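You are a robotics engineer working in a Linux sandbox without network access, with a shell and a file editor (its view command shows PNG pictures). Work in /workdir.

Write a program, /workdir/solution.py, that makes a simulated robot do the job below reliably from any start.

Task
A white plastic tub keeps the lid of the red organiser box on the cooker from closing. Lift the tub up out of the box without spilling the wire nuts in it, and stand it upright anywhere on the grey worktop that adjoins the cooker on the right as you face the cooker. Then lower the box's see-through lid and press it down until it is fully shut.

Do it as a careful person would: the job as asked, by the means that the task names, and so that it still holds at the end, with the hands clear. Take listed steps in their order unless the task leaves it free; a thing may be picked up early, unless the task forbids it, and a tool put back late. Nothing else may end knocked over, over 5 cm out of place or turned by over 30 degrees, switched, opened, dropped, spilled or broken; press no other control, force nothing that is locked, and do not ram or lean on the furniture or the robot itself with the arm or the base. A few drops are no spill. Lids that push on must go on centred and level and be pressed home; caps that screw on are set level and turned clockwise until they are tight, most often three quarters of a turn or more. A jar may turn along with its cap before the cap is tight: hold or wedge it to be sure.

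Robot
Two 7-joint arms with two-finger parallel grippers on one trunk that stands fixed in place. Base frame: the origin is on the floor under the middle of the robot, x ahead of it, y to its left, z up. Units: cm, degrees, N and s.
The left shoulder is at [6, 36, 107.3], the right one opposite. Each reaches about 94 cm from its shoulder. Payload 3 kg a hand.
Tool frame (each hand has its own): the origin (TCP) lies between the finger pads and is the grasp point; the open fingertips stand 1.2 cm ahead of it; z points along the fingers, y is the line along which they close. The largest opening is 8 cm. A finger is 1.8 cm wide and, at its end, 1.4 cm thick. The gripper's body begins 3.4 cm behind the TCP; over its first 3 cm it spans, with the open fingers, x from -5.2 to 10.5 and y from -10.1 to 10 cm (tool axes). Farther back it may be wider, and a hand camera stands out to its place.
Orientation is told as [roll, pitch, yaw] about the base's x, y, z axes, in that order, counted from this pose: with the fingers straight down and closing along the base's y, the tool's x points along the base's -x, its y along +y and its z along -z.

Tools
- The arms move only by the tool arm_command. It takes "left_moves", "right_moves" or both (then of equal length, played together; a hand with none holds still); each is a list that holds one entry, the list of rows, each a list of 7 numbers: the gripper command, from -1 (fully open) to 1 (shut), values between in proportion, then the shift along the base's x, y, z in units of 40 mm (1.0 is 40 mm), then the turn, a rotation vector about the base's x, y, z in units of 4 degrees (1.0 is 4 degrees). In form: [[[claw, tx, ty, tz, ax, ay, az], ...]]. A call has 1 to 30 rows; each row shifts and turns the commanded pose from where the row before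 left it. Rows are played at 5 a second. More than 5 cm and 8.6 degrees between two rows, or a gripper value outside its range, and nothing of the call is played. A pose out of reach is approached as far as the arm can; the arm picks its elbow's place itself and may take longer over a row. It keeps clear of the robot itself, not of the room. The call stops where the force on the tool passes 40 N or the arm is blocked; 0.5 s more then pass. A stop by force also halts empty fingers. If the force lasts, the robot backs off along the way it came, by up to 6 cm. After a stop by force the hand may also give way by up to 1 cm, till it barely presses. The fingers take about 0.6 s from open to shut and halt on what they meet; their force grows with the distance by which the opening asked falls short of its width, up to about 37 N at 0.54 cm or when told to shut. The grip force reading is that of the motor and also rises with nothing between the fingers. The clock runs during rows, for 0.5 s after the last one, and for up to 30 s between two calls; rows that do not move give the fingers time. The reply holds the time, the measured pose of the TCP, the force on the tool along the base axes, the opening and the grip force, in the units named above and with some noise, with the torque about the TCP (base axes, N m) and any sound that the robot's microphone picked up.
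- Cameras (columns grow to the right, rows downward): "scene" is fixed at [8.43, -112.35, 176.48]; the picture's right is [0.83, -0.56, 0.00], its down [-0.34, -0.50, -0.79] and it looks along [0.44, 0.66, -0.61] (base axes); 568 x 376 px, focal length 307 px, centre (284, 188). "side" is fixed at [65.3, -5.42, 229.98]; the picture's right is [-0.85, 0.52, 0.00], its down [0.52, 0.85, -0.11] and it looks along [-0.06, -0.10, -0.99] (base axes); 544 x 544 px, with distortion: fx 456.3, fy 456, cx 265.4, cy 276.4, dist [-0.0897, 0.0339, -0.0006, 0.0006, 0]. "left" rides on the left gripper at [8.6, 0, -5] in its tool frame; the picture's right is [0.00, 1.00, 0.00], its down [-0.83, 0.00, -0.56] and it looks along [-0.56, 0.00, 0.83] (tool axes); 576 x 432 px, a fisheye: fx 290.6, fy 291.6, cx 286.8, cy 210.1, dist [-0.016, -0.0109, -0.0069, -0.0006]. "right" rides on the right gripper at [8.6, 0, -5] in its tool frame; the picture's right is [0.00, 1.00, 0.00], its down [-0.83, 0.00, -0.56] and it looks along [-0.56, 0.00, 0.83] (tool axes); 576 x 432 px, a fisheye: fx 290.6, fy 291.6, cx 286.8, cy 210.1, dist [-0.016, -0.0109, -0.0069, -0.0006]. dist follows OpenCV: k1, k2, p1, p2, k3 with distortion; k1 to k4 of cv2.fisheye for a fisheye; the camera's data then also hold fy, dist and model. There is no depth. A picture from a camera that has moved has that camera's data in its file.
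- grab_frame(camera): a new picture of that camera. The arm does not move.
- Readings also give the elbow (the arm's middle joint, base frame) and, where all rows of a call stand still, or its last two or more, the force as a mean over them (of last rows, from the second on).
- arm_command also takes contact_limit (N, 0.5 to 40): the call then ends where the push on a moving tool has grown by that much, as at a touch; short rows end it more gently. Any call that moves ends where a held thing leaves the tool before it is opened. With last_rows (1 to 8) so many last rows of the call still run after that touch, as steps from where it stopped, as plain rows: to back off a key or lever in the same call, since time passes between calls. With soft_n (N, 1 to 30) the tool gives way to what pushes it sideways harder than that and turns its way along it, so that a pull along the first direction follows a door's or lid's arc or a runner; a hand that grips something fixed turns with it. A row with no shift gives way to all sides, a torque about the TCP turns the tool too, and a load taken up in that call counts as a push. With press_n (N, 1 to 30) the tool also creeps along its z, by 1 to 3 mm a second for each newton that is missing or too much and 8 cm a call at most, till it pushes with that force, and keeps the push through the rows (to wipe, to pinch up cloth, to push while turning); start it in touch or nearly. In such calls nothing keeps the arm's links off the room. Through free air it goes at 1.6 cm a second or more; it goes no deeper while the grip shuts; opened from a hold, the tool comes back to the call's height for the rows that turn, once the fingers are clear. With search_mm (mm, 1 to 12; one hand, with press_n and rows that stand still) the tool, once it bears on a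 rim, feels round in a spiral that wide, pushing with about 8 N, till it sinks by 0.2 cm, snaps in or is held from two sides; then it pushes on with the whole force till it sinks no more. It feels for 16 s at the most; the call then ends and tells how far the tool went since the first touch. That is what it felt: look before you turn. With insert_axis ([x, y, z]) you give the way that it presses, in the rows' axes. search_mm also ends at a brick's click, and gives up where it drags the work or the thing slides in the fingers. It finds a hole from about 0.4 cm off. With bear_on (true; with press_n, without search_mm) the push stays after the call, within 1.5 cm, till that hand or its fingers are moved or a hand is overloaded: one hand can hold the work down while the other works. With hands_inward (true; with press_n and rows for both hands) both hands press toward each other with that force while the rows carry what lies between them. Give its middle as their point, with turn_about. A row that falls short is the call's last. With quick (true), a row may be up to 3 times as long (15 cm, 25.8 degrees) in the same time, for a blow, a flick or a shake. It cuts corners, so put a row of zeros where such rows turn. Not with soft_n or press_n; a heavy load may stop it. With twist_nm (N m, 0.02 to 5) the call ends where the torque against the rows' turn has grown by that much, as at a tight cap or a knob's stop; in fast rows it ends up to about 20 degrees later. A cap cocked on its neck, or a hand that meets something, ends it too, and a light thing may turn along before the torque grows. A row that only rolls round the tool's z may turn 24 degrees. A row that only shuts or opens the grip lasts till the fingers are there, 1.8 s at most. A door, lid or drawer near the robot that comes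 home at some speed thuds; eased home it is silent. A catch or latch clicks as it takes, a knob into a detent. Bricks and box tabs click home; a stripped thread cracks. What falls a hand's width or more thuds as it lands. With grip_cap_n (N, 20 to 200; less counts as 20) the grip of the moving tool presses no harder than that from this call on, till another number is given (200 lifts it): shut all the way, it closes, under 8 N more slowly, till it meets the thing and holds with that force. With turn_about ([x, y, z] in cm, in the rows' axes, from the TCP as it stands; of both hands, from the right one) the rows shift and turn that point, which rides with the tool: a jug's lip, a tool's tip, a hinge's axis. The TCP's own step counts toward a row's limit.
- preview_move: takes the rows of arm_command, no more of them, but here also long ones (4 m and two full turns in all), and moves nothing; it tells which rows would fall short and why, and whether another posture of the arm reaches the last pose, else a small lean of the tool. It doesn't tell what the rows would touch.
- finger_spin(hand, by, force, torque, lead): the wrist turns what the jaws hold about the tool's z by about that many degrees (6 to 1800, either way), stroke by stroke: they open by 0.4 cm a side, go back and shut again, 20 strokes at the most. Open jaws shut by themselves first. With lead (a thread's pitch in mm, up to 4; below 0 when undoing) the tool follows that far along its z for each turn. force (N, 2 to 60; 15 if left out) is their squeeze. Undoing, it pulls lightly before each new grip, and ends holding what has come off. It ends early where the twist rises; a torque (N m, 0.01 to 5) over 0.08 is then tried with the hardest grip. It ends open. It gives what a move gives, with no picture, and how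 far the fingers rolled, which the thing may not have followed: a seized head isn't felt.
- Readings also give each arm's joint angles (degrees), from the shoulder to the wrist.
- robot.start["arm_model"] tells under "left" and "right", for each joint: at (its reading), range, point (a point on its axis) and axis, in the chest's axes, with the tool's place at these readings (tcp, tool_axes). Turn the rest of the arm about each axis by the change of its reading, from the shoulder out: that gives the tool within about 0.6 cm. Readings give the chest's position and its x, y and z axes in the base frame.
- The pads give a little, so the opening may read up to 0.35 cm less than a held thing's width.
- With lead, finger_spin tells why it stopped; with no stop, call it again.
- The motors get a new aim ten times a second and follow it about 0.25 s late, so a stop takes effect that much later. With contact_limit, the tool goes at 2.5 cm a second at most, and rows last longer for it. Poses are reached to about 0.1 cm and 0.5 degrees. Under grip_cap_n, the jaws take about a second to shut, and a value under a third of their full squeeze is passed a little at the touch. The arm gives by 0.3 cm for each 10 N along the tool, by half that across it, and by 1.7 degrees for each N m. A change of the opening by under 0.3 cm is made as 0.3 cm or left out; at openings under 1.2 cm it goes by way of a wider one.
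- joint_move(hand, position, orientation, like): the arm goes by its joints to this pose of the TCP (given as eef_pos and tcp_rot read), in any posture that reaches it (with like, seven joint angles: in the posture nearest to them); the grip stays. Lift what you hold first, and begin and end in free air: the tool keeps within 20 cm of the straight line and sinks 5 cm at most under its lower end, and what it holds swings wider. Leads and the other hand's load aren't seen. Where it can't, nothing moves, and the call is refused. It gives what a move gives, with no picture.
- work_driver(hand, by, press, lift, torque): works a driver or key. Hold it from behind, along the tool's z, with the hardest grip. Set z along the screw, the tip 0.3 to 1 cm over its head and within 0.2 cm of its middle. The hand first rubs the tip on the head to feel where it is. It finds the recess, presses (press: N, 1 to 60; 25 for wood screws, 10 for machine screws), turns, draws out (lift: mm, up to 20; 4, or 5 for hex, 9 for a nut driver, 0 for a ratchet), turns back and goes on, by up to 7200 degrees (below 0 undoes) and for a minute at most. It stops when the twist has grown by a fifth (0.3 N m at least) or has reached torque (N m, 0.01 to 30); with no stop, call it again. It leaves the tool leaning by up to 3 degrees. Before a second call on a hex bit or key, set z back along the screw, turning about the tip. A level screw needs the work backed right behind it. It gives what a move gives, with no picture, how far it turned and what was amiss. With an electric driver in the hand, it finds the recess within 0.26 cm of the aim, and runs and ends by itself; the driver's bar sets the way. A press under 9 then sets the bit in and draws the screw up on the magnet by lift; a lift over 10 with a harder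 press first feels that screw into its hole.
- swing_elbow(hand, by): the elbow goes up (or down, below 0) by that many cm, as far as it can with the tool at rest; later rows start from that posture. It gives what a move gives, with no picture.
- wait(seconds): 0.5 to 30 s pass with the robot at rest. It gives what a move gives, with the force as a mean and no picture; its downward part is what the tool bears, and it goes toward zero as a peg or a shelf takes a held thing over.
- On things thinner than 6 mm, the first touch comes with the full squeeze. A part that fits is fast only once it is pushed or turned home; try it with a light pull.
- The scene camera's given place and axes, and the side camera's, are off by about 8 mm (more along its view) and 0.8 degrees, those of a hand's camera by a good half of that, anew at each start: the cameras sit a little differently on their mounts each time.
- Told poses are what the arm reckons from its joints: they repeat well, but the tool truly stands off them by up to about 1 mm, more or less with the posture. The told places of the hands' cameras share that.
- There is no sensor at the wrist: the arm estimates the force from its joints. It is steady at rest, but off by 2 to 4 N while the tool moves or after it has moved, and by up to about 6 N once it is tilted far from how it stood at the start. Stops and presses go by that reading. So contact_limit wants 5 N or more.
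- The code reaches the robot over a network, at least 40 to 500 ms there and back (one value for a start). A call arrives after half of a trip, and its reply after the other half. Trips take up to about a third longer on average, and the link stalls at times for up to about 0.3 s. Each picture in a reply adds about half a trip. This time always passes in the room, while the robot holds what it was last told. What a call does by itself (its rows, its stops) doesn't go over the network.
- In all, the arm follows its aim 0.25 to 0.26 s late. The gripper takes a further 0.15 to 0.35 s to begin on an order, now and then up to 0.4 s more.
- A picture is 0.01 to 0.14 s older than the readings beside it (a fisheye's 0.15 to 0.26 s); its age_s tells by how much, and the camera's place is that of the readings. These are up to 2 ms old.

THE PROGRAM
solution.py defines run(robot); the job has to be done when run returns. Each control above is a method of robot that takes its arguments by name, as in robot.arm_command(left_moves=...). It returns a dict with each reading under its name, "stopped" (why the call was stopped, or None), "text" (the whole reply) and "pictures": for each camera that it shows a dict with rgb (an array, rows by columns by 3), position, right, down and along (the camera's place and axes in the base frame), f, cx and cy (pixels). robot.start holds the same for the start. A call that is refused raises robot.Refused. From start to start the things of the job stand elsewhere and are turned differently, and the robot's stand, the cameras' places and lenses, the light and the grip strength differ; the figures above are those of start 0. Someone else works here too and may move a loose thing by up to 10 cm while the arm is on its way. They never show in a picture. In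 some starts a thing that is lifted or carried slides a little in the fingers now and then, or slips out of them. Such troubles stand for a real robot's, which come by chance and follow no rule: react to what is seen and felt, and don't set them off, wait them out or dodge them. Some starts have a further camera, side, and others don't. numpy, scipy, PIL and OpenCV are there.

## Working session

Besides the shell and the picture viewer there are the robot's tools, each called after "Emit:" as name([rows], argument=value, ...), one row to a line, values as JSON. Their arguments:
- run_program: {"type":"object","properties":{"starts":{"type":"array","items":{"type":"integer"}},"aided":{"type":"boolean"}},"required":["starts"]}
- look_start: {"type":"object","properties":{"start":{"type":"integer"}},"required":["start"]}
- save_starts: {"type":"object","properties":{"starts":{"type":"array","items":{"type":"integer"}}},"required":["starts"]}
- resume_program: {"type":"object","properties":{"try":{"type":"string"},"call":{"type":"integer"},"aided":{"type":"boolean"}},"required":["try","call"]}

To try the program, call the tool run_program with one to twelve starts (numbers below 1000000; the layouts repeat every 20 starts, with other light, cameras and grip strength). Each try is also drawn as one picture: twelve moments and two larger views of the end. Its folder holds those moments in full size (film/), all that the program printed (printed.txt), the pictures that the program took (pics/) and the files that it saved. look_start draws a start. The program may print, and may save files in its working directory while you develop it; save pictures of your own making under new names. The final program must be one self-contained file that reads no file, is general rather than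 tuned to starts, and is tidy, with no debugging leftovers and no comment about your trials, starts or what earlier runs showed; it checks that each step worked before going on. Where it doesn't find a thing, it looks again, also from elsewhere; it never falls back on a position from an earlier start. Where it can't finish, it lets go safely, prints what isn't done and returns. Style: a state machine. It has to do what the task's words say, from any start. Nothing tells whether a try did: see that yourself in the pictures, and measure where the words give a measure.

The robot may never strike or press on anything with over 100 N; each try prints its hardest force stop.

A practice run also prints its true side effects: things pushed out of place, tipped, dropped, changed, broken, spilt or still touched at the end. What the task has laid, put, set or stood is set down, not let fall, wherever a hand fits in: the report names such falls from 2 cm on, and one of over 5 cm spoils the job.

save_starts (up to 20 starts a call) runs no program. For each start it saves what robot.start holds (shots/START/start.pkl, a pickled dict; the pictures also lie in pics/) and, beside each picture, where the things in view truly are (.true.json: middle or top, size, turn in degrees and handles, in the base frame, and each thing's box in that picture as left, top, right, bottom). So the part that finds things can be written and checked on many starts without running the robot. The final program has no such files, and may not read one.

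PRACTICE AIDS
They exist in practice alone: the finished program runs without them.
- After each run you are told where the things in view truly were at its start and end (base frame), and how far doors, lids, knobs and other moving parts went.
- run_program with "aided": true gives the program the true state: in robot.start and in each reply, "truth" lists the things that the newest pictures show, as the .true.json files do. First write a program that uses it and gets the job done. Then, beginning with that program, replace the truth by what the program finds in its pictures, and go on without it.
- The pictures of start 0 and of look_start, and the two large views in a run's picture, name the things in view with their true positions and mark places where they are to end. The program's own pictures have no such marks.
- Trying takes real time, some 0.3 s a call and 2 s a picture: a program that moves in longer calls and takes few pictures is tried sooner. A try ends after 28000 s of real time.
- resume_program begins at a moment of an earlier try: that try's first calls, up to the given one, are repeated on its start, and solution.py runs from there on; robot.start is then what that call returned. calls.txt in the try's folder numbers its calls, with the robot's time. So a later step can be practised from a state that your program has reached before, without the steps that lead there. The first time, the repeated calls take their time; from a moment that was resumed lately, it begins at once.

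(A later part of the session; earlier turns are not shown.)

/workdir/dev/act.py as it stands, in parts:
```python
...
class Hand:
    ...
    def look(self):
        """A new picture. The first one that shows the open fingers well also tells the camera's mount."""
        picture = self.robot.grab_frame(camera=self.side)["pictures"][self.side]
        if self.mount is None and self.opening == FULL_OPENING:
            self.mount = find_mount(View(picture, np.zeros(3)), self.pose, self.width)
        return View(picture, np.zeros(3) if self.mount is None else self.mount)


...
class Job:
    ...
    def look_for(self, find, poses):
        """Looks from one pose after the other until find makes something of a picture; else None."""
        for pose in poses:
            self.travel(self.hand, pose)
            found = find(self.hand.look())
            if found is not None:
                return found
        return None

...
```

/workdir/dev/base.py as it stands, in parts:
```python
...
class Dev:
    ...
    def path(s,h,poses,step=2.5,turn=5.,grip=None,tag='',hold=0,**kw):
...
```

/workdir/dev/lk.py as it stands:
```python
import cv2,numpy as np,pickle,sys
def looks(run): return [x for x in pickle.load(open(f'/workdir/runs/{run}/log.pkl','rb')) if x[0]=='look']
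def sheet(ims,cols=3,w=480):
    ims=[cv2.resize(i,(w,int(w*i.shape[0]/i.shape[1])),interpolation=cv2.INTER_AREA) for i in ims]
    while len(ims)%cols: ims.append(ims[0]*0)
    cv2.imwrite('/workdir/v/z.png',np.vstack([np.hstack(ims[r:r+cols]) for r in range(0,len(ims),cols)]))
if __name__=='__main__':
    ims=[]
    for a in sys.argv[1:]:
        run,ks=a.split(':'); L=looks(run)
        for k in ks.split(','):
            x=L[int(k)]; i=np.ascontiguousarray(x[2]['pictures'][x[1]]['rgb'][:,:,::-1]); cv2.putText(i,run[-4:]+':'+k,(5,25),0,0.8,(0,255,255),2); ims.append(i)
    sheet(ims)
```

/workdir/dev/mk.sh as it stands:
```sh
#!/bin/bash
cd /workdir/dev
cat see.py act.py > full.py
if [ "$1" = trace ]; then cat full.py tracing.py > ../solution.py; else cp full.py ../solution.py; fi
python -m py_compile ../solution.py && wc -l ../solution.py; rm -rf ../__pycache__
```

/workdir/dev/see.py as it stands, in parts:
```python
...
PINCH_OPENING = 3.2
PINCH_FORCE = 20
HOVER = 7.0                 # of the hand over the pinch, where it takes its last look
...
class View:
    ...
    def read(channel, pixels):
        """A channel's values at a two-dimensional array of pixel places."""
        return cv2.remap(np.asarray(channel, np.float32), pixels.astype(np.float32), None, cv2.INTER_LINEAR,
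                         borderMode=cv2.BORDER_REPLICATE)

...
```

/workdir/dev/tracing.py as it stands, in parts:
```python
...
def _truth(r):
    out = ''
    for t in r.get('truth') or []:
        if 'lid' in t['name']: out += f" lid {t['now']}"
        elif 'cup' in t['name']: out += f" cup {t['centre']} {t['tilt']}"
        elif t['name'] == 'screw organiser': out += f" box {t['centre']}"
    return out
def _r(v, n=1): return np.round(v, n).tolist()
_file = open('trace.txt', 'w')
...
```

Emit:
run_program(starts=[101,102,103,104,106,107,109,110,113,117])

```text
start 101: the program ran to its end; ended at 118 s after 43 calls; force stops 0; side effects: none; picture: runs/006_start101/film.png
truly, at the start (base frame, cm): empty mixing cup middle [63.0, 30.0, 97.2], turned 0.0 degrees; right worktop top [88.0, -45.0, 92.2], turned 0.0 degrees; screw organiser lid middle [77.2, 30.0, 110.0], turned to 72.0 degrees (shut 0.0, open 100.0); wire nut middle [60.6, 39.6, 94.4], turned -89.0 degrees; wire nut middle [61.8, 28.8, 94.8], turned 0.0 degrees; wire nut middle [60.7, 44.1, 94.4], turned -90.0 degrees; wire nut middle [64.2, 31.2, 94.8], turned 0.0 degrees; wire nut middle [64.2, 28.8, 94.8], turned 0.0 degrees; wire nut middle [65.5, 39.5, 94.4], turned -85.0 degrees
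truly, at the end (base frame, cm): empty mixing cup middle [72.3, -10.7, 96.2], turned -2.0 degrees; right worktop top [88.0, -45.0, 92.2], turned 0.0 degrees; screw organiser lid middle [68.7, 30.0, 98.2], turned to -0.0 degrees (shut 0.0, open 100.0)
truly, parts that move: screw organiser lid turns from 0 (shut) to 100 (open) degrees: 72 at the start, -0 to 72 on the way, -0 at the end; range front right knob turns from 180 (shut) to 0 (open) degrees: 180 at the start, 180 to 180 on the way, 180 at the end; range oven dial turns from 0 (shut) to 260 (open) degrees: 0 at the start, 0 to 0 on the way, 0 at the end; near base cabinet drawer slides from 0 (shut) to 360 (open) mm: 0 at the start, 0 to 0 on the way, 0 at the end
Done: the tub stands on the worktop and the lid is shut.

start 102: the program ran to its end; ended at 134 s after 45 calls; force stops 0; side effects: wire nut tipped; wire nut tipped; wire nut was pushed out of place; wire nut was pushed out of place; picture: runs/006_start102/film.png
truly, at the start (base frame, cm): empty mixing cup middle [63.0, 15.0, 97.2], turned 0.0 degrees; right worktop top [88.0, -60.0, 92.2], turned 0.0 degrees; screw organiser lid middle [77.2, 15.0, 110.0], turned to 72.0 degrees (shut 0.0, open 100.0)
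truly, at the end (base frame, cm): empty mixing cup middle [72.8, -25.4, 96.2], turned 0.0 degrees; right worktop top [88.0, -60.0, 92.2], turned 0.0 degrees; screw organiser lid middle [68.7, 15.0, 98.2], turned to -0.0 degrees (shut 0.0, open 100.0)
truly, parts that move: screw organiser lid turns from 0 (shut) to 100 (open) degrees: 72 at the start, -0 to 72 on the way, -0 at the end; range front right knob turns from 180 (shut) to 0 (open) degrees: 180 at the start, 180 to 180 on the way, 180 at the end; range oven dial turns from 0 (shut) to 260 (open) degrees: 0 at the start, 0 to 0 on the way, 0 at the end; near base cabinet drawer slides from 0 (shut) to 360 (open) mm: 0 at the start, 0 to 0 on the way, 0 at the end
Done: the tub stands on the worktop and the lid is shut.

start 103: the program ran to its end; ended at 143 s after 45 calls; force stops 0; side effects: none; picture: runs/006_start103/film.png
truly, at the start (base frame, cm): empty mixing cup middle [65.4, 25.0, 97.2], turned 0.0 degrees; right worktop top [93.0, -50.0, 92.2], turned 0.0 degrees; screw organiser lid middle [79.6, 25.0, 110.0], turned to 71.9 degrees (shut 0.0, open 100.0)
truly, at the end (base frame, cm): empty mixing cup middle [77.6, -15.4, 96.2], turned -1.0 degrees; right worktop top [93.0, -50.0, 92.2], turned 0.0 degrees; screw organiser lid middle [71.1, 25.0, 98.2], turned to -0.0 degrees (shut 0.0, open 100.0)
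truly, parts that move: screw organiser lid turns from 0 (shut) to 100 (open) degrees: 71.9 at the start, -0 to 71.9 on the way, -0 at the end; range front right knob turns from 180 (shut) to 0 (open) degrees: 180 at the start, 180 to 180 on the way, 180 at the end; range oven dial turns from 0 (shut) to 260 (open) degrees: 0 at the start, 0 to 0 on the way, 0 at the end; near base cabinet drawer slides from 0 (shut) to 360 (open) mm: 0 at the start, 0 to 0 on the way, 0 at the end; range back right knob turns from 180 (shut) to 0 (open) degrees: 180 at the start, 180 to 180 on the way, 180 at the end
Done: the tub stands on the worktop and the lid is shut.

start 104: the program ran to its end; ended at 130 s after 45 calls; force stops 0; side effects: none; picture: runs/006_start104/film.png
truly, at the start (base frame, cm): empty mixing cup middle [59.0, 20.0, 97.2], turned 0.0 degrees; right worktop top [88.0, -55.0, 92.2], turned 0.0 degrees; screw organiser lid middle [73.2, 20.0, 110.0], turned to 71.9 degrees (shut 0.0, open 100.0)
truly, at the end (base frame, cm): empty mixing cup middle [72.3, -20.4, 96.2], turned -3.0 degrees; right worktop top [88.0, -55.0, 92.2], turned 0.0 degrees; screw organiser lid middle [64.7, 20.0, 98.2], turned to -0.0 degrees (shut 0.0, open 100.0)
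truly, parts that move: screw organiser lid turns from 0 (shut) to 100 (open) degrees: 71.9 at the start, -0 to 71.9 on the way, -0 at the end; range front right knob turns from 180 (shut) to 0 (open) degrees: 180 at the start, 180 to 180 on the way, 180 at the end; range oven dial turns from 0 (shut) to 260 (open) degrees: 0 at the start, 0 to 0 on the way, 0 at the end; near base cabinet drawer slides from 0 (shut) to 360 (open) mm: 0 at the start, 0 to 0 on the way, 0 at the end
Done: the tub stands on the worktop and the lid is shut.

start 106: the program ran to its end; ended at 134 s after 47 calls; force stops 0; side effects: none; picture: runs/006_start106/film.png
truly, at the start (base frame, cm): empty mixing cup middle [64.3, 25.0, 97.2], turned 0.0 degrees; right worktop top [93.0, -50.0, 92.2], turned 0.0 degrees; screw organiser lid middle [78.5, 25.0, 110.0], turned to 71.9 degrees (shut 0.0, open 100.0)
truly, at the end (base frame, cm): empty mixing cup middle [78.9, -15.0, 96.2], turned -2.0 degrees; right worktop top [93.0, -50.0, 92.2], turned 0.0 degrees; screw organiser lid middle [70.0, 25.0, 98.2], turned to -0.0 degrees (shut 0.0, open 100.0)
truly, parts that move: screw organiser lid turns from 0 (shut) to 100 (open) degrees: 71.9 at the start, -0 to 71.9 on the way, -0 at the end; range oven dial turns from 0 (shut) to 260 (open) degrees: 0 at the start, 0 to 0 on the way, 0 at the end; near base cabinet drawer slides from 0 (shut) to 360 (open) mm: 0 at the start, 0 to 0 on the way, 0 at the end; range front right knob turns from 180 (shut) to 0 (open) degrees: 180 at the start, 180 to 180 on the way, 180 at the end
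Done: the tub stands on the worktop and the lid is shut.

start 107: the program ran to its end; ended at 129 s after 45 calls; force stops 0; side effects: none; picture: runs/006_start107/film.png
truly, at the start (base frame, cm): empty mixing cup middle [64.7, 20.0, 97.2], turned 0.0 degrees; right worktop top [93.0, -55.0, 92.2], turned 0.0 degrees; screw organiser lid middle [78.9, 20.0, 110.0], turned to 71.9 degrees (shut 0.0, open 100.0)
truly, at the end (base frame, cm): empty mixing cup middle [78.2, -19.8, 96.2], turned -1.0 degrees; right worktop top [93.0, -55.0, 92.2], turned 0.0 degrees; screw organiser lid middle [70.4, 20.0, 98.2], turned to -0.0 degrees (shut 0.0, open 100.0)
truly, parts that move: screw organiser lid turns from 0 (shut) to 100 (open) degrees: 71.9 at the start, -0 to 71.9 on the way, -0 at the end; range oven dial turns from 0 (shut) to 260 (open) degrees: 0 at the start, 0 to 0 on the way, 0 at the end; near base cabinet drawer slides from 0 (shut) to 360 (open) mm: 0 at the start, 0 to 0 on the way, 0 at the end; range front right knob turns from 180 (shut) to 0 (open) degrees: 180 at the start, 180 to 180 on the way, 180 at the end; range back right knob turns from 180 (shut) to 0 (open) degrees: 180 at the start, 180 to 180 on the way, 180 at the end
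Done: the tub stands on the worktop and the lid is shut.

start 109: the program ran to its end; ended at 125 s after 43 calls; force stops 0; side effects: wire nut tipped; wire nut tipped; wire nut was pushed out of place; wire nut was pushed out of place; picture: runs/006_start109/film.png
truly, at the start (base frame, cm): empty mixing cup middle [68.0, 30.0, 97.2], turned 0.0 degrees; right worktop top [93.0, -45.0, 92.2], turned 0.0 degrees; screw organiser lid middle [82.2, 30.0, 110.0], turned to 72.0 degrees (shut 0.0, open 100.0)
truly, at the end (base frame, cm): empty mixing cup middle [78.0, -9.1, 96.2], turned -4.0 degrees; right worktop top [93.0, -45.0, 92.2], turned 0.0 degrees; screw organiser lid middle [73.7, 30.0, 98.2], turned to -0.0 degrees (shut 0.0, open 100.0)
truly, parts that move: screw organiser lid turns from 0 (shut) to 100 (open) degrees: 72 at the start, -0 to 72 on the way, -0 at the end; range front right knob turns from 180 (shut) to 0 (open) degrees: 180 at the start, 180 to 180 on the way, 180 at the end; range oven dial turns from 0 (shut) to 260 (open) degrees: 0 at the start, 0 to 0 on the way, 0 at the end; near base cabinet drawer slides from 0 (shut) to 360 (open) mm: 0 at the start, 0 to 0 on the way, 0 at the end
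Done: the tub stands on the worktop and the lid is shut.

start 110: the program ran to its end; ended at 133 s after 45 calls; force stops 0; side effects: none; picture: runs/006_start110/film.png
truly, at the start (base frame, cm): empty mixing cup middle [68.0, 20.0, 97.2], turned 0.0 degrees; right worktop top [93.0, -55.0, 92.2], turned 0.0 degrees; screw organiser lid middle [82.2, 20.0, 110.0], turned to 72.0 degrees (shut 0.0, open 100.0)
truly, at the end (base frame, cm): empty mixing cup middle [78.1, -19.9, 96.2], turned -1.0 degrees; right worktop top [93.0, -55.0, 92.2], turned 0.0 degrees; screw organiser lid middle [73.7, 20.0, 98.2], turned to -0.0 degrees (shut 0.0, open 100.0)
truly, parts that move: screw organiser lid turns from 0 (shut) to 100 (open) degrees: 72 at the start, -0 to 72 on the way, -0 at the end; range front right knob turns from 180 (shut) to 0 (open) degrees: 180 at the start, 180 to 180 on the way, 180 at the end; range oven dial turns from 0 (shut) to 260 (open) degrees: 0 at the start, 0 to 0 on the way, 0 at the end; near base cabinet drawer slides from 0 (shut) to 360 (open) mm: 0 at the start, 0 to 0 on the way, 0 at the end; range back right knob turns from 180 (shut) to 0 (open) degrees: 180 at the start, 180 to 180 on the way, 180 at the end
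Done: the tub stands on the worktop and the lid is shut.

start 113: the program ran to its end; ended at 120 s after 43 calls; force stops 0; side effects: none; picture: runs/006_start113/film.png
truly, at the start (base frame, cm): empty mixing cup middle [68.0, 25.0, 97.2], turned 0.0 degrees; right worktop top [93.0, -50.0, 92.2], turned 0.0 degrees; screw organiser lid middle [82.2, 25.0, 110.0], turned to 72.0 degrees (shut 0.0, open 100.0)
truly, at the end (base frame, cm): empty mixing cup middle [75.6, -11.8, 96.2], turned 0.0 degrees; right worktop top [93.0, -50.0, 92.2], turned 0.0 degrees; screw organiser lid middle [73.7, 25.0, 98.2], turned to -0.0 degrees (shut 0.0, open 100.0)
truly, parts that move: screw organiser lid turns from 0 (shut) to 100 (open) degrees: 72 at the start, -0 to 72 on the way, -0 at the end; range front right knob turns from 180 (shut) to 0 (open) degrees: 180 at the start, 180 to 180 on the way, 180 at the end; range oven dial turns from 0 (shut) to 260 (open) degrees: 0 at the start, 0 to 0 on the way, 0 at the end; near base cabinet drawer slides from 0 (shut) to 360 (open) mm: 0 at the start, 0 to 0 on the way, 0 at the end
Done: the tub stands on the worktop and the lid is shut.

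start 117: the program ran to its end; ended at 131 s after 45 calls; force stops 0; side effects: none; picture: runs/006_start117/film.png
truly, at the start (base frame, cm): empty mixing cup middle [64.4, 25.0, 97.2], turned 0.0 degrees; right worktop top [93.0, -50.0, 92.2], turned 0.0 degrees; screw organiser lid middle [78.6, 25.0, 110.0], turned to 71.9 degrees (shut 0.0, open 100.0)
truly, at the end (base frame, cm): empty mixing cup middle [77.6, -15.5, 96.2], turned 0.0 degrees; right worktop top [93.0, -50.0, 92.2], turned 0.0 degrees; screw organiser lid middle [70.1, 25.0, 98.2], turned to -0.0 degrees (shut 0.0, open 100.0)
truly, parts that move: screw organiser lid turns from 0 (shut) to 100 (open) degrees: 71.9 at the start, -0 to 71.9 on the way, -0 at the end; range oven dial turns from 0 (shut) to 260 (open) degrees: 0 at the start, 0 to 0 on the way, 0 at the end; near base cabinet drawer slides from 0 (shut) to 360 (open) mm: 0 at the start, 0 to 0 on the way, 0 at the end; range front right knob turns from 180 (shut) to 0 (open) degrees: 180 at the start, 180 to 180 on the way, 180 at the end
Done: the tub stands on the worktop and the lid is shut.
```

```bash
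cd /workdir/dev; python lk.py 006_start102:5,6,7,9,10,13 006_start109:5,10,13; for s in 102 109; do sed -n '/approach_tub/,/set_tub_down/p' ../runs/006_start$s/trace.txt | sed 's/np.float64//' | cut -c1-150; done; ls ../runs/006_start102 ../runs/006_start102/film; cat ../runs/006_start102/printed.txt
```

```text
== approach_tub -> PINCH_TUB t=32.7 right w=3.16 box ([68.76, 15.06, 97.3], (0.1), 70.0) tub ([62.91, 14.95, 101.17], 0.8)
   pinch right 180.0 0.0 1 [72.8, -25.3, 92.5]
   37.0 r 15 6 [58.65, 15.03, 99.8] [-6.0, 0.0, 90.0] F [1.0, 1.3, 0.4] w 3.16  
   39.5 r 5  [58.63, 15.04, 99.81] [-6.0, 1.0, 90.0] F [1.0, 1.4, -0.4] w 0.46  
== pinch_tub -> CARRY_TUB t=39.5 right w=0.46 box ([68.76, 15.06, 97.3], (0.1), 70.0) tub ([62.91, 14.95, 101.17], 0.8)
   43.1 r 8 12 [58.56, 15.0, 106.66] [-6.0, 0.0, 90.0] F [-0.9, 0.3, 0.0] w 0.46  
   look 6 right 
   54.1 r 25 12 [58.81, -8.76, 106.65] [-7.0, 0.0, 90.0] F [-0.1, 1.7, -0.4] w 0.46  
   look 7 right 
   57.2 r 6 12 [58.73, -8.68, 102.12] [-7.0, 0.0, 90.0] F [-0.7, 1.4, -0.3] w 0.46  
   look 8 right 
   66.3 r 21 12 [68.55, -25.26, 101.9] [-7.0, 1.0, 90.0] F [-0.8, 0.3, -0.4] w 0.46  
   look 9 right 
== carry_tub -> SET_TUB_DOWN t=66.3 right w=0.46 box ([68.76, 15.06, 97.3], (0.1), 70.0) tub ([72.82, -25.36, 103.3], 0.2)
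   71.8 r 38 5 [68.6, -25.29, 99.04] [-7.0, 1.0, 90.0] F [0.4, -0.3, 0.7] w 0.46  ['stopped in row 22 (right hand): the force on the tool changed by a
   73.4 r 18 5 [68.59, -25.28, 99.04] [-7.0, 1.0, 90.0] F [0.2, -0.2, 0.7] w 0.46  ['stopped in row 4 (right hand): the force on the tool changed by a
   75.5 r 5  [68.59, -25.28, 99.04] [-7.0, 1.0, 90.0] F [0.3, -0.3, 0.4] w 3.16  
   77.8 r 8  [68.52, -25.31, 106.04] [-7.0, 1.0, 90.0] F [0.0, -0.3, -0.2] w 3.16  
== set_tub_down -> FIND_TUB t=77.8 right w=3.16 box ([68.76, 15.06, 97.3], (0.1), 70.0) tub ([72.86, -25.38, 100.44], 0.2)
== approach_tub -> PINCH_TUB t=25.7 left w=3.17 box ([73.72, 29.69, 97.24], (0.0), 70.0) tub ([67.77, 29.95, 101.12], 0.7)
   pinch left 105.0 -24.0 1 [77.9, -9.4, 92.5]
   30.2 l 16 6 [66.71, 34.12, 99.79] [-8.0, -23.0, 18.0] F [-0.5, -0.5, -0.1] w 3.17  
   33.0 l 5  [66.71, 34.13, 99.8] [-7.0, -23.0, 18.0] F [-0.1, -0.9, -1.5] w 0.47  
== pinch_tub -> CARRY_TUB t=33.0 left w=0.47 box ([73.72, 29.69, 97.24], (0.0), 70.0) tub ([67.77, 29.95, 101.12], 0.7)
   36.9 l 8 12 [66.66, 34.09, 106.68] [-7.0, -24.0, 18.0] F [0.4, -0.3, -2.4] w 0.47  
   look 6 left 
   47.8 l 26 12 [66.71, 10.04, 106.72] [-7.0, -24.0, 18.0] F [-0.3, 0.1, -0.9] w 0.46  
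   look 7 left 
   51.0 l 6 12 [66.73, 10.01, 102.12] [-7.0, -24.0, 18.0] F [-0.5, -0.1, 0.1] w 0.46  
   look 8 left 
   59.6 l 20 12 [76.74, -5.22, 102.09] [-7.0, -24.0, 18.0] F [0.1, 0.4, -1.3] w 0.46  
   look 9 left 
== carry_tub -> SET_TUB_DOWN t=59.6 left w=0.46 box ([73.72, 29.69, 97.24], (0.0), 70.0) tub ([77.8, -9.41, 103.38], 0.1)
   66.1 l 39 5 [76.79, -5.17, 99.0] [-7.0, -24.0, 18.0] F [0.3, 1.2, 0.3] w 0.46  ['stopped in row 26 (left hand): the force on the tool changed by as
   67.7 l 17 5 [76.77, -5.16, 99.0] [-7.0, -24.0, 18.0] F [0.5, 0.5, 0.3] w 0.46  ['stopped in row 4 (left hand): the force on the tool changed by as 
   70.2 l 5  [76.77, -5.16, 99.0] [-7.0, -24.0, 18.0] F [0.2, 0.4, -0.2] w 3.25  
   72.7 l 9  [76.75, -5.18, 105.95] [-7.0, -24.0, 18.0] F [0.3, -0.7, -0.3] w 3.25  
== set_tub_down -> FIND_TUB t=72.7 left w=3.25 box ([73.72, 29.69, 97.24], (0.0), 70.0) tub ([77.83, -9.35, 100.29], 0.1)
../runs/006_start102:
calls.txt
film
film.png
log.pkl
pics
printed.txt
solution.py
trace.txt

../runs/006_start102/film:
00_0s.png
01_14s.png
02_19s.png
03_33s.png
04_54s.png
05_66s.png
06_78s.png
07_84s.png
08_103s.png
09_116s.png
10_124s.png
11_134s.png
Done: the tub stands on the worktop and the lid is shut.
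```

View /workdir/v/z.png

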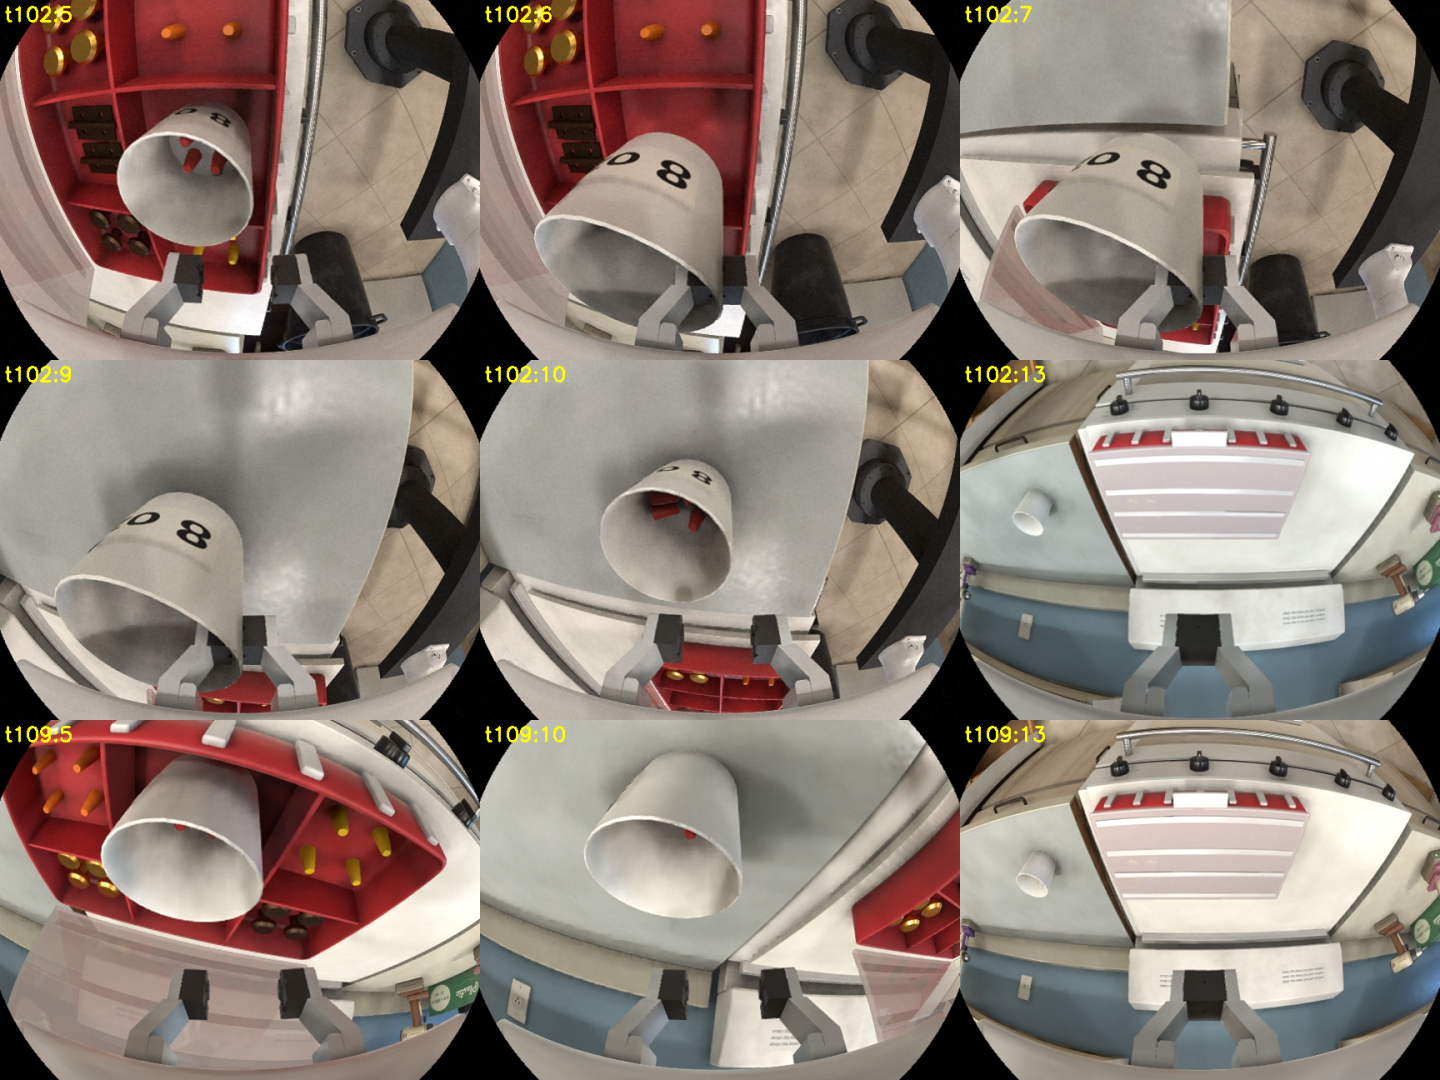

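```bash
cd /workdir/dev; grep -h -E "pinch (left|right)|pinch_tub" ../runs/006_start*/trace.txt | cut -c1-60 | paste - - ; python - <<'EOF'
s=open('act.py').read()
s=s.replace('''            self.hand.look()
''','')
open('act.py','w').write(s)
s=open('tracing.py').read()
s=s.replace('''    return out
def _r(''','''    cup = [t for t in r.get('truth') or [] if 'cup' in t['name']]
    if cup:
        c = np.array(cup[0]['centre'])
        for t in r['truth']:
            if 'nut' in t['name'] and np.linalg.norm((np.array(t['centre']) - c)[:2]) < 4.5:
                out += f" n{np.round(np.array(t['centre']) - c, 1).tolist()}/{t.get('tilt')}"
    return out
def _r(''')
open('tracing.py','w').write(s)
EOF
./mk.sh trace; python -c "
from cam import *
import glob,json
for f in glob.glob('/workdir/shots/1/pics/*.true.json'):
    for t in json.load(open(f))['things']:
        if 'nut' in t['name']: print(t)
" | head -8
```

```text
   pinch left 105.0 -12.0 1 [72.1, -10.9, 92.8]	== pinch_tub -> CARRY_TUB t=30.8 left w=0.46 box ([68.77, 29
   pinch right 180.0 0.0 1 [72.8, -25.3, 92.5]	== pinch_tub -> CARRY_TUB t=39.5 right w=0.46 box ([68.76, 1
   pinch right 270.0 24.0 -1 [77.4, -15.3, 92.7]	== pinch_tub -> CARRY_TUB t=42.4 right w=0.34 box ([71.33, 2
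   pinch right 180.0 0.0 1 [72.4, -20.4, 92.7]	== pinch_tub -> CARRY_TUB t=37.6 right w=0.44 box ([64.93, 1
   pinch right 270.0 24.0 -1 [78.0, -14.9, 92.6]	== pinch_tub -> CARRY_TUB t=38.6 right w=0.33 box ([70.27, 2
   pinch right 270.0 16.0 -1 [77.6, -19.9, 92.6]	== pinch_tub -> CARRY_TUB t=38.3 right w=0.31 box ([70.69, 2
   pinch left 105.0 -24.0 1 [77.9, -9.4, 92.5]	== pinch_tub -> CARRY_TUB t=33.0 left w=0.47 box ([73.72, 29
   pinch right 270.0 24.0 -1 [77.9, -20.0, 92.5]	== pinch_tub -> CARRY_TUB t=40.0 right w=0.34 box ([73.85, 2
   pinch left 105.0 -24.0 1 [75.4, -12.0, 91.7]	== pinch_tub -> CARRY_TUB t=33.6 left w=0.47 box ([73.8, 24.
   pinch right 270.0 24.0 -1 [77.3, -15.4, 92.6]	== pinch_tub -> CARRY_TUB t=38.9 right w=0.33 box ([70.26, 2
905 ../solution.py
{'name': 'wire nut', 'centre': [61.8, 28.8, 94.8], 'size': [1.5, 1.4, 2.4], 'yaw': 0.0, 'tilt': 0, 'foot_top_z': [93.6, 96.0]}
{'name': 'wire nut', 'centre': [60.6, 39.6, 94.4], 'size': [1.5, 1.4, 2.4], 'yaw': -89.0, 'tilt': 0, 'foot_top_z': [93.2, 95.6]}
{'name': 'wire nut', 'centre': [64.2, 31.2, 94.8], 'size': [1.5, 1.4, 2.4], 'yaw': 0.0, 'tilt': 0, 'foot_top_z': [93.6, 96.0]}
{'name': 'wire nut', 'centre': [64.2, 28.8, 94.8], 'size': [1.5, 1.4, 2.4], 'yaw': 0.0, 'tilt': 0, 'foot_top_z': [93.6, 96.0]}
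{'name': 'wire nut', 'centre': [60.7, 44.1, 94.4], 'size': [1.5, 1.4, 2.4], 'yaw': -90.0, 'tilt': 0, 'foot_top_z': [93.2, 95.6]}
{'name': 'wire nut', 'centre': [65.5, 39.5, 94.4], 'size': [1.5, 1.4, 2.4], 'yaw': -85.0, 'tilt': 0, 'foot_top_z': [93.2, 95.6]}
{'name': 'wire nut', 'centre': [60.7, 20.5, 94.4], 'size': [1.5, 1.4, 2.4], 'yaw': -95.0, 'tilt': 0, 'foot_top_z': [93.2, 95.6]}
{'name': 'wire nut', 'centre': [65.1, 44.2, 94.4], 'size': [1.5, 1.4, 2.4], 'yaw': -89.0, 'tilt': 0, 'foot_top_z': [93.2, 95.6]}
```

Emit:
run_program(starts=[102,109], aided=true)

```text
start 102: the program ran to its end; ended at 133 s after 41 calls; force stops 0; side effects: wire nut tipped; wire nut tipped; wire nut was pushed out of place; wire nut was pushed out of place; picture: runs/007_start102/film.png
truly, at the start (base frame, cm): empty mixing cup middle [63.0, 15.0, 97.2], turned 0.0 degrees; right worktop top [88.0, -60.0, 92.2], turned 0.0 degrees; screw organiser lid middle [77.2, 15.0, 110.0], turned to 72.0 degrees (shut 0.0, open 100.0)
truly, at the end (base frame, cm): empty mixing cup middle [72.8, -25.3, 96.2], turned -2.0 degrees; right worktop top [88.0, -60.0, 92.2], turned 0.0 degrees; screw organiser lid middle [68.7, 15.0, 98.2], turned to -0.0 degrees (shut 0.0, open 100.0)
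truly, parts that move: screw organiser lid turns from 0 (shut) to 100 (open) degrees: 72 at the start, -0 to 72 on the way, -0 at the end; range front right knob turns from 180 (shut) to 0 (open) degrees: 180 at the start, 180 to 180 on the way, 180 at the end; range oven dial turns from 0 (shut) to 260 (open) degrees: 0 at the start, 0 to 0 on the way, 0 at the end; near base cabinet drawer slides from 0 (shut) to 360 (open) mm: 0 at the start, 0 to 0 on the way, 0 at the end
Done: the tub stands on the worktop and the lid is shut.

start 109: the program ran to its end; ended at 123 s after 39 calls; force stops 0; side effects: none; picture: runs/007_start109/film.png
truly, at the start (base frame, cm): empty mixing cup middle [68.0, 30.0, 97.2], turned 0.0 degrees; right worktop top [93.0, -45.0, 92.2], turned 0.0 degrees; screw organiser lid middle [82.2, 30.0, 110.0], turned to 72.0 degrees (shut 0.0, open 100.0)
truly, at the end (base frame, cm): empty mixing cup middle [78.2, -9.3, 96.2], turned -2.0 degrees; right worktop top [93.0, -45.0, 92.2], turned 0.0 degrees; screw organiser lid middle [73.7, 30.0, 98.2], turned to -0.0 degrees (shut 0.0, open 100.0)
truly, parts that move: screw organiser lid turns from 0 (shut) to 100 (open) degrees: 72 at the start, -0 to 72 on the way, -0 at the end; range front right knob turns from 180 (shut) to 0 (open) degrees: 180 at the start, 180 to 180 on the way, 180 at the end; range oven dial turns from 0 (shut) to 260 (open) degrees: 0 at the start, 0 to 0 on the way, 0 at the end; near base cabinet drawer slides from 0 (shut) to 360 (open) mm: 0 at the start, 0 to 0 on the way, 0 at the end
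Done: the tub stands on the worktop and the lid is shut.
```

```bash
cd /workdir/runs; for s in 102 109; do sed -n '/look 5/,/find_tub -> SURVEY/p' 007_start$s/trace.txt | sed 's/np.float64//; s/ lid 72.0//; s/ box \[[^]]*\]//; s/\[.stopped.*/STOP/' | cut -c1-250; echo; done
```

```text
   look 5 right  cup [63.0, 15.0, 97.2] 0 n[-1.2, -1.2, -2.4]/0 n[-1.2, 1.2, -2.4]/0 n[1.2, -1.2, -2.4]/0 n[1.2, 1.2, -2.4]/0
== approach_tub -> PINCH_TUB t=32.9 right w=3.16 box ([68.76, 15.02, 97.36], (0.2), 70.5) tub ([62.94, 14.9, 101.19], 0.8)
   pinch right 180.0 0.0 1 [72.8, -25.3, 92.5]
   37.1 r 15 6 [58.62, 14.91, 99.84] [-6.0, 0.0, 90.0] F [0.8, 1.6, 0.8] w 3.16  cup [63.0, 15.0, 97.2] 0 n[-1.2, -1.2, -2.4]/0 n[-1.2, 1.2, -2.4]/0 n[1.2, -1.2, -2.4]/0 n[1.2, 1.2, -2.4]/0 
   39.8 r 5  [58.59, 14.94, 99.89] [-6.0, 1.0, 90.0] F [0.9, 0.9, 0.4] w 0.46  cup [62.8, 14.9, 97.2] 0 n[-1.2, -1.2, -2.4]/0 n[-1.1, 1.2, -2.4]/0 n[1.2, -1.3, -2.4]/0 n[1.3, 1.1, -2.4]/0 
== pinch_tub -> CARRY_TUB t=39.8 right w=0.46 box ([68.76, 15.02, 97.36], (0.2), 70.5) tub ([62.94, 14.9, 101.19], 0.8)
   43.6 r 8 12 [58.62, 14.94, 106.81] [-7.0, 0.0, 90.0] F [0.3, -0.2, 0.1] w 0.46  cup [62.9, 14.9, 104.2] 1 n[-1.2, -1.2, -2.4]/1 n[-1.1, 1.2, -2.4]/1 n[1.2, -1.2, -2.4]/1 n[1.3, 1.2, -2.4]/1 
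   54.1 r 25 12 [58.59, -8.82, 106.79] [-7.0, 0.0, 90.0] F [0.0, 1.9, -0.3] w 0.46  cup [62.9, -8.9, 104.0] 1 n[-0.7, -1.2, -2.4]/1 n[-0.7, 1.2, -2.4]/1 n[2.0, 0.8, -3.0]/98 n[2.0, -0.7, -3.0]/98 
   56.9 r 6 12 [58.66, -8.79, 102.19] [-7.0, 0.0, 90.0] F [-1.3, 1.3, -0.4] w 0.46  cup [62.9, -8.9, 99.4] 1 n[-0.6, -1.1, -2.4]/1 n[-0.6, 1.2, -2.4]/1 n[2.0, 0.8, -3.0]/98 n[2.1, -0.7, -3.0]/98 
   65.4 r 21 12 [68.51, -25.25, 102.02] [-7.0, 0.0, 90.0] F [-1.2, 0.9, -1.1] w 0.46  cup [72.7, -25.3, 99.2] 1 n[-0.6, -1.2, -2.4]/1 n[-0.6, 1.2, -2.4]/1 n[2.0, 0.8, -3.0]/98 n[2.0, -0.8, -3.0]/98 
== carry_tub -> SET_TUB_DOWN t=65.4 right w=0.46 box ([68.76, 15.02, 97.36], (0.2), 70.5) tub ([72.84, -25.3, 103.37], 0.1)
   71.0 r 38 5 [68.51, -25.18, 99.03] [-7.0, 0.0, 90.0] F [-0.5, 1.0, 0.5] w 0.46  cup [72.7, -25.3, 96.3] 1 n[-0.6, -1.1, -2.5]/1 n[-0.6, 1.2, -2.4]/1 n[2.1, 0.8, -3.0]/98 n[2.1, -0.7, -3.0]/98 STOP
   72.6 r 17 5 [68.51, -25.19, 99.03] [-7.0, 0.0, 90.0] F [-0.6, 0.9, 0.2] w 0.46  cup [72.7, -25.3, 96.3] 1 n[-0.6, -1.1, -2.5]/1 n[-0.6, 1.2, -2.4]/1 n[2.1, 0.8, -3.0]/98 n[2.1, -0.7, -3.0]/98 STOP
   74.7 r 5  [68.51, -25.19, 99.03] [-7.0, 0.0, 90.0] F [-0.7, 1.1, 0.0] w 3.16  cup [72.8, -25.3, 96.2] 0 n[-0.7, -1.1, -2.4]/0 n[-0.7, 1.2, -2.4]/0 n[1.9, 0.8, -3.0]/97 n[2.0, -0.7, -3.0]/97 
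   77.0 r 8  [68.45, -25.29, 106.06] [-7.0, 0.0, 90.0] F [-0.6, 1.6, -0.1] w 3.16  cup [72.8, -25.3, 96.2] 0 n[-0.7, -1.1, -2.4]/0 n[-0.7, 1.2, -2.4]/0 n[1.9, 0.8, -3.0]/97 n[2.0, -0.7, -3.0]/97 
== set_tub_down -> FIND_TUB t=77.0 right w=3.16 box ([68.76, 15.02, 97.36], (0.2), 70.5) tub ([72.84, -25.24, 100.38], 0.1)
   look 6 right  cup [72.8, -25.3, 96.2] 0 n[-0.7, -1.1, -2.4]/0 n[-0.7, 1.2, -2.4]/0 n[1.9, 0.8, -3.0]/97 n[2.0, -0.7, -3.0]/97
== find_tub -> SURVEY t=77.0 right w=3.16 box ([68.76, 15.02, 97.36], (0.2), 70.5) tub ([72.71, -25.31, 100.18], 0.9)

   look 5 left  cup [68.0, 30.0, 97.2] 0 n[1.2, -1.2, -2.4]/0
== approach_tub -> PINCH_TUB t=25.7 left w=3.17 box ([73.76, 29.68, 97.23], (-0.0), 70.0) tub ([67.83, 29.92, 101.08], 0.4)
   pinch left 105.0 -24.0 1 [77.9, -9.4, 92.5]
   30.2 l 16 6 [66.77, 33.91, 99.72] [-7.0, -23.0, 18.0] F [0.0, 0.0, -1.0] w 3.17  cup [68.0, 30.0, 97.2] 0 n[1.2, -1.2, -2.4]/0 
   33.0 l 5  [66.77, 33.92, 99.73] [-7.0, -23.0, 18.0] F [0.1, 0.0, -1.0] w 0.47  cup [68.0, 30.0, 97.2] 1 n[1.2, -1.2, -2.3]/1 
== pinch_tub -> CARRY_TUB t=33.0 left w=0.47 box ([73.76, 29.68, 97.23], (-0.0), 70.0) tub ([67.83, 29.92, 101.08], 0.4)
   36.8 l 8 12 [66.76, 33.94, 106.71] [-7.0, -23.0, 18.0] F [0.8, -1.1, -0.8] w 0.47  cup [68.0, 30.0, 104.2] 0 n[1.2, -1.2, -2.4]/0 
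   47.5 l 26 12 [66.77, 9.7, 106.65] [-7.0, -24.0, 18.0] F [0.0, 2.1, -1.0] w 0.47  cup [68.0, 5.7, 104.2] 1 n[1.2, -1.2, -2.4]/1 
   50.3 l 6 12 [66.74, 9.78, 102.11] [-7.0, -24.0, 18.0] F [1.0, 0.0, -1.1] w 0.47  cup [68.0, 5.8, 99.7] 1 n[1.2, -1.2, -2.4]/1 
   58.5 l 20 12 [76.8, -5.36, 101.98] [-7.0, -24.0, 18.0] F [0.2, 0.9, -1.6] w 0.46  cup [78.2, -9.3, 99.5] 3 n[1.3, -1.2, -2.4]/3 
== carry_tub -> SET_TUB_DOWN t=58.5 left w=0.46 box ([73.76, 29.68, 97.23], (-0.0), 70.0) tub ([77.84, -9.36, 103.34], 0.4)
   64.4 l 39 5 [76.81, -5.4, 98.87] [-7.0, -24.0, 18.0] F [0.6, -1.5, 0.4] w 0.46  cup [78.2, -9.3, 96.4] 3 n[1.3, -1.3, -2.3]/3 STOP
   66.1 l 17 5 [76.81, -5.38, 98.84] [-7.0, -24.0, 18.0] F [0.9, -0.3, 0.1] w 0.46  cup [78.2, -9.3, 96.4] 3 n[1.3, -1.3, -2.4]/3 STOP
   68.4 l 5  [76.81, -5.38, 98.84] [-7.0, -24.0, 18.0] F [1.0, -0.6, -0.2] w 3.15  cup [78.2, -9.3, 96.2] 0 n[1.2, -1.2, -2.4]/0 
   70.8 l 8  [76.74, -5.43, 105.85] [-7.0, -24.0, 18.0] F [-0.1, -0.5, -1.3] w 3.15  cup [78.2, -9.3, 96.2] 0 n[1.2, -1.2, -2.4]/0 
== set_tub_down -> FIND_TUB t=70.8 left w=3.15 box ([73.76, 29.68, 97.23], (-0.0), 70.0) tub ([77.85, -9.38, 100.2], 0.4)
   look 6 left  cup [78.2, -9.3, 96.2] 0 n[1.3, 1.1, -2.4]/0 n[1.2, -1.2, -2.4]/0
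== find_tub -> SURVEY t=70.8 left w=3.15 box ([73.76, 29.68, 97.23], (-0.0), 70.0) tub ([77.95, -9.35, 100.13], 0.8)
```

```bash
cd /workdir/runs; cat > ../dev/slide.py <<'EOF'
import re,sys,glob,os
for d in sorted(sum([glob.glob(f'/workdir/runs/{p}_start*') for p in sys.argv[1:]],[])):
    L=open(d+'/trace.txt').read().split('\n')
    z=lambda l: float(re.search(r'\[[-\d.]+, [-\d.]+, ([-\d.]+)\]',l).group(1))
    try:
        i=[k for k,l in enumerate(L) if l.startswith('== pinch_tub')][0]; j=[k for k,l in enumerate(L) if l.startswith('== set_tub_down')][0]
    except IndexError: print(d,'incomplete'); continue
    p=[l for l in L if l.startswith('   pinch')][0]
    ws=[re.search(r' w ([\d.]+)',l).group(1) for l in L[i-1:j-2] if ' w ' in l]
    print(os.path.basename(d),p[9:30],'slide %.2f'%(z(L[j-2])-z(L[i-1])+1.0),ws)
EOF
python ../dev/slide.py 005 006 007; cat 007_start102/calls.txt | cut -c1-200 | sed -n 12,26p; grep -n "Fz\|cup" 004_start22/printed.txt | cut -c1-170
```

```text
005_start40 right 270.0 12.0 -1 [ slide 0.02 ['0.31', '0.31', '0.31', '0.31', '0.31', '0.31', '0.31']
005_start43 right 270.0 24.0 -1 [ slide 0.21 ['0.38', '0.38', '0.35', '0.35', '0.32', '0.35', '0.35']
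005_start49 left 90.0 -24.0 1 [77 slide 0.02 ['0.36', '0.36', '0.36', '0.36', '0.36', '0.36', '0.34']
005_start52 right 180.0 0.0 1 [72 slide 0.00 ['0.45', '0.45', '0.45', '0.45', '0.45', '0.45', '0.45']
006_start101 left 105.0 -12.0 1 [7 slide 0.03 ['0.46', '0.46', '0.46', '0.46', '0.46', '0.46', '0.46']
006_start102 right 180.0 0.0 1 [72 slide 0.23 ['0.46', '0.46', '0.46', '0.46', '0.46', '0.46', '0.46']
006_start103 right 270.0 24.0 -1 [ slide 0.01 ['0.34', '0.34', '0.34', '0.34', '0.34', '0.34', '0.34']
006_start104 right 180.0 0.0 1 [72 slide 0.01 ['0.44', '0.44', '0.44', '0.44', '0.44', '0.44', '0.44']
006_start106 right 270.0 24.0 -1 [ slide 0.41 ['0.33', '0.33', '0.33', '0.33', '0.3', '0.3', '0.3']
006_start107 right 270.0 16.0 -1 [ slide 0.18 ['0.31', '0.31', '0.31', '0.31', '0.29', '0.29', '0.29']
006_start109 left 105.0 -24.0 1 [7 slide 0.20 ['0.47', '0.47', '0.46', '0.46', '0.46', '0.46', '0.46']
006_start110 right 270.0 24.0 -1 [ slide 0.00 ['0.34', '0.34', '0.34', '0.34', '0.34', '0.34', '0.34']
006_start113 left 105.0 -24.0 1 [7 slide 0.01 ['0.47', '0.47', '0.47', '0.47', '0.47', '0.47', '0.47']
006_start117 right 270.0 24.0 -1 [ slide -0.04 ['0.33', '0.33', '0.33', '0.33', '0.33', '0.33', '0.33']
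007_start102 right 180.0 0.0 1 [72 slide 0.14 ['0.46', '0.46', '0.46', '0.46', '0.46', '0.46', '0.46']
007_start109 left 105.0 -24.0 1 [7 slide 0.11 ['0.47', '0.47', '0.47', '0.47', '0.46', '0.46', '0.46']
12 32.9 s arm_command
13 33.1 s grab_frame
14 37.1 s arm_command
15 39.8 s arm_command
16 43.6 s arm_command
17 54.1 s arm_command
18 56.9 s arm_command
19 65.4 s arm_command
20 71.0 s arm_command
21 72.6 s arm_command
22 74.7 s arm_command
23 77.0 s arm_command
24 77.3 s grab_frame
25 83.4 s arm_command
26 86.9 s arm_command
1:park 3.1 [35.1, 45.01, 134.95] Fz -0.7 w 8.0 gf 0.0 cup ([63.0, 15.0, 97.2], 0) box []  
2:pre 10.8 [58.7, 14.99, 106.83] Fz -1.2 w 3.59 gf 0.2 cup ([63.0, 15.0, 97.2], 0) box [68.7, 15.0, 95.2]  
3:at 15.1 [58.84, 15.02, 99.82] Fz 0.6 w 3.59 gf 0.1 cup ([63.0, 15.0, 97.2], 0) box [68.7, 15.0, 95.2]  
4:shut 18.3 [58.83, 15.02, 99.83] Fz 0.5 w 0.47 gf 16.3 cup ([63.0, 15.1, 97.3], 1) box [68.7, 15.0, 95.2]  
5:up 20.4 [58.88, 15.06, 106.88] Fz 0.0 w 0.47 gf 16.5 cup ([63.0, 15.1, 104.3], 1) box [68.7, 15.0, 95.2]  
6:carry 22.4 [58.77, 6.48, 106.77] Fz -1.5 w 0.47 gf 16.5 cup ([62.9, 6.5, 104.2], 1) box [68.7, 15.0, 95.2]  
7:carry 24.5 [58.85, -2.07, 106.8] Fz -1.3 w 0.47 gf 16.0 cup ([63.0, -2.0, 104.3], 1) box [68.7, 15.0, 95.2]  
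8:carry 26.5 [58.84, -10.5, 106.83] Fz -0.8 w 0.47 gf 16.3 cup ([63.0, -10.4, 104.2], 1) box [68.7, 15.0, 95.2]  
9:over 30.2 [66.71, -25.93, 101.37] Fz -1.0 w 0.47 gf 16.8 cup ([70.9, -25.9, 98.8], 1) box []  
10:down 35.0 [66.68, -25.93, 98.8] Fz 0.4 w 0.47 gf 16.7 cup ([70.8, -25.8, 96.3], 1) box [] stopped in row 20 (right hand): the force on the tool changed by as much as w
11:open 37.2 [66.68, -25.92, 98.8] Fz 0.2 w 3.17 gf 0.1 cup ([70.9, -25.8, 96.2], 0) box []  
12:off 39.8 [66.72, -26.0, 108.83] Fz -0.8 w 3.17 gf 0.2 cup ([70.9, -25.8, 96.2], 0) box []  
```

```bash
cd /workdir/dev; sed -i 's/^PINCH_FORCE = 20/PINCH_FORCE = 200/' see.py; ./mk.sh trace; cat > nuts.sh <<'EOF'
#!/bin/bash
for d in /workdir/runs/$1_start*; do echo $d; sed -n '/== approach_tub/,/== set_tub_down/p' $d/trace.txt | grep -v '^==' | sed -E 's/ lid [0-9.]+//; s/ box \[[^]]*\]//; s/\[.stopped.*/STOP/; s/ \[[-0-9., ]*\] F \[[^]]*\]//' | awk 'NR!=2 && NR!=9' | cut -c1-200; done
EOF
chmod +x nuts.sh
```

```text
905 ../solution.py
```

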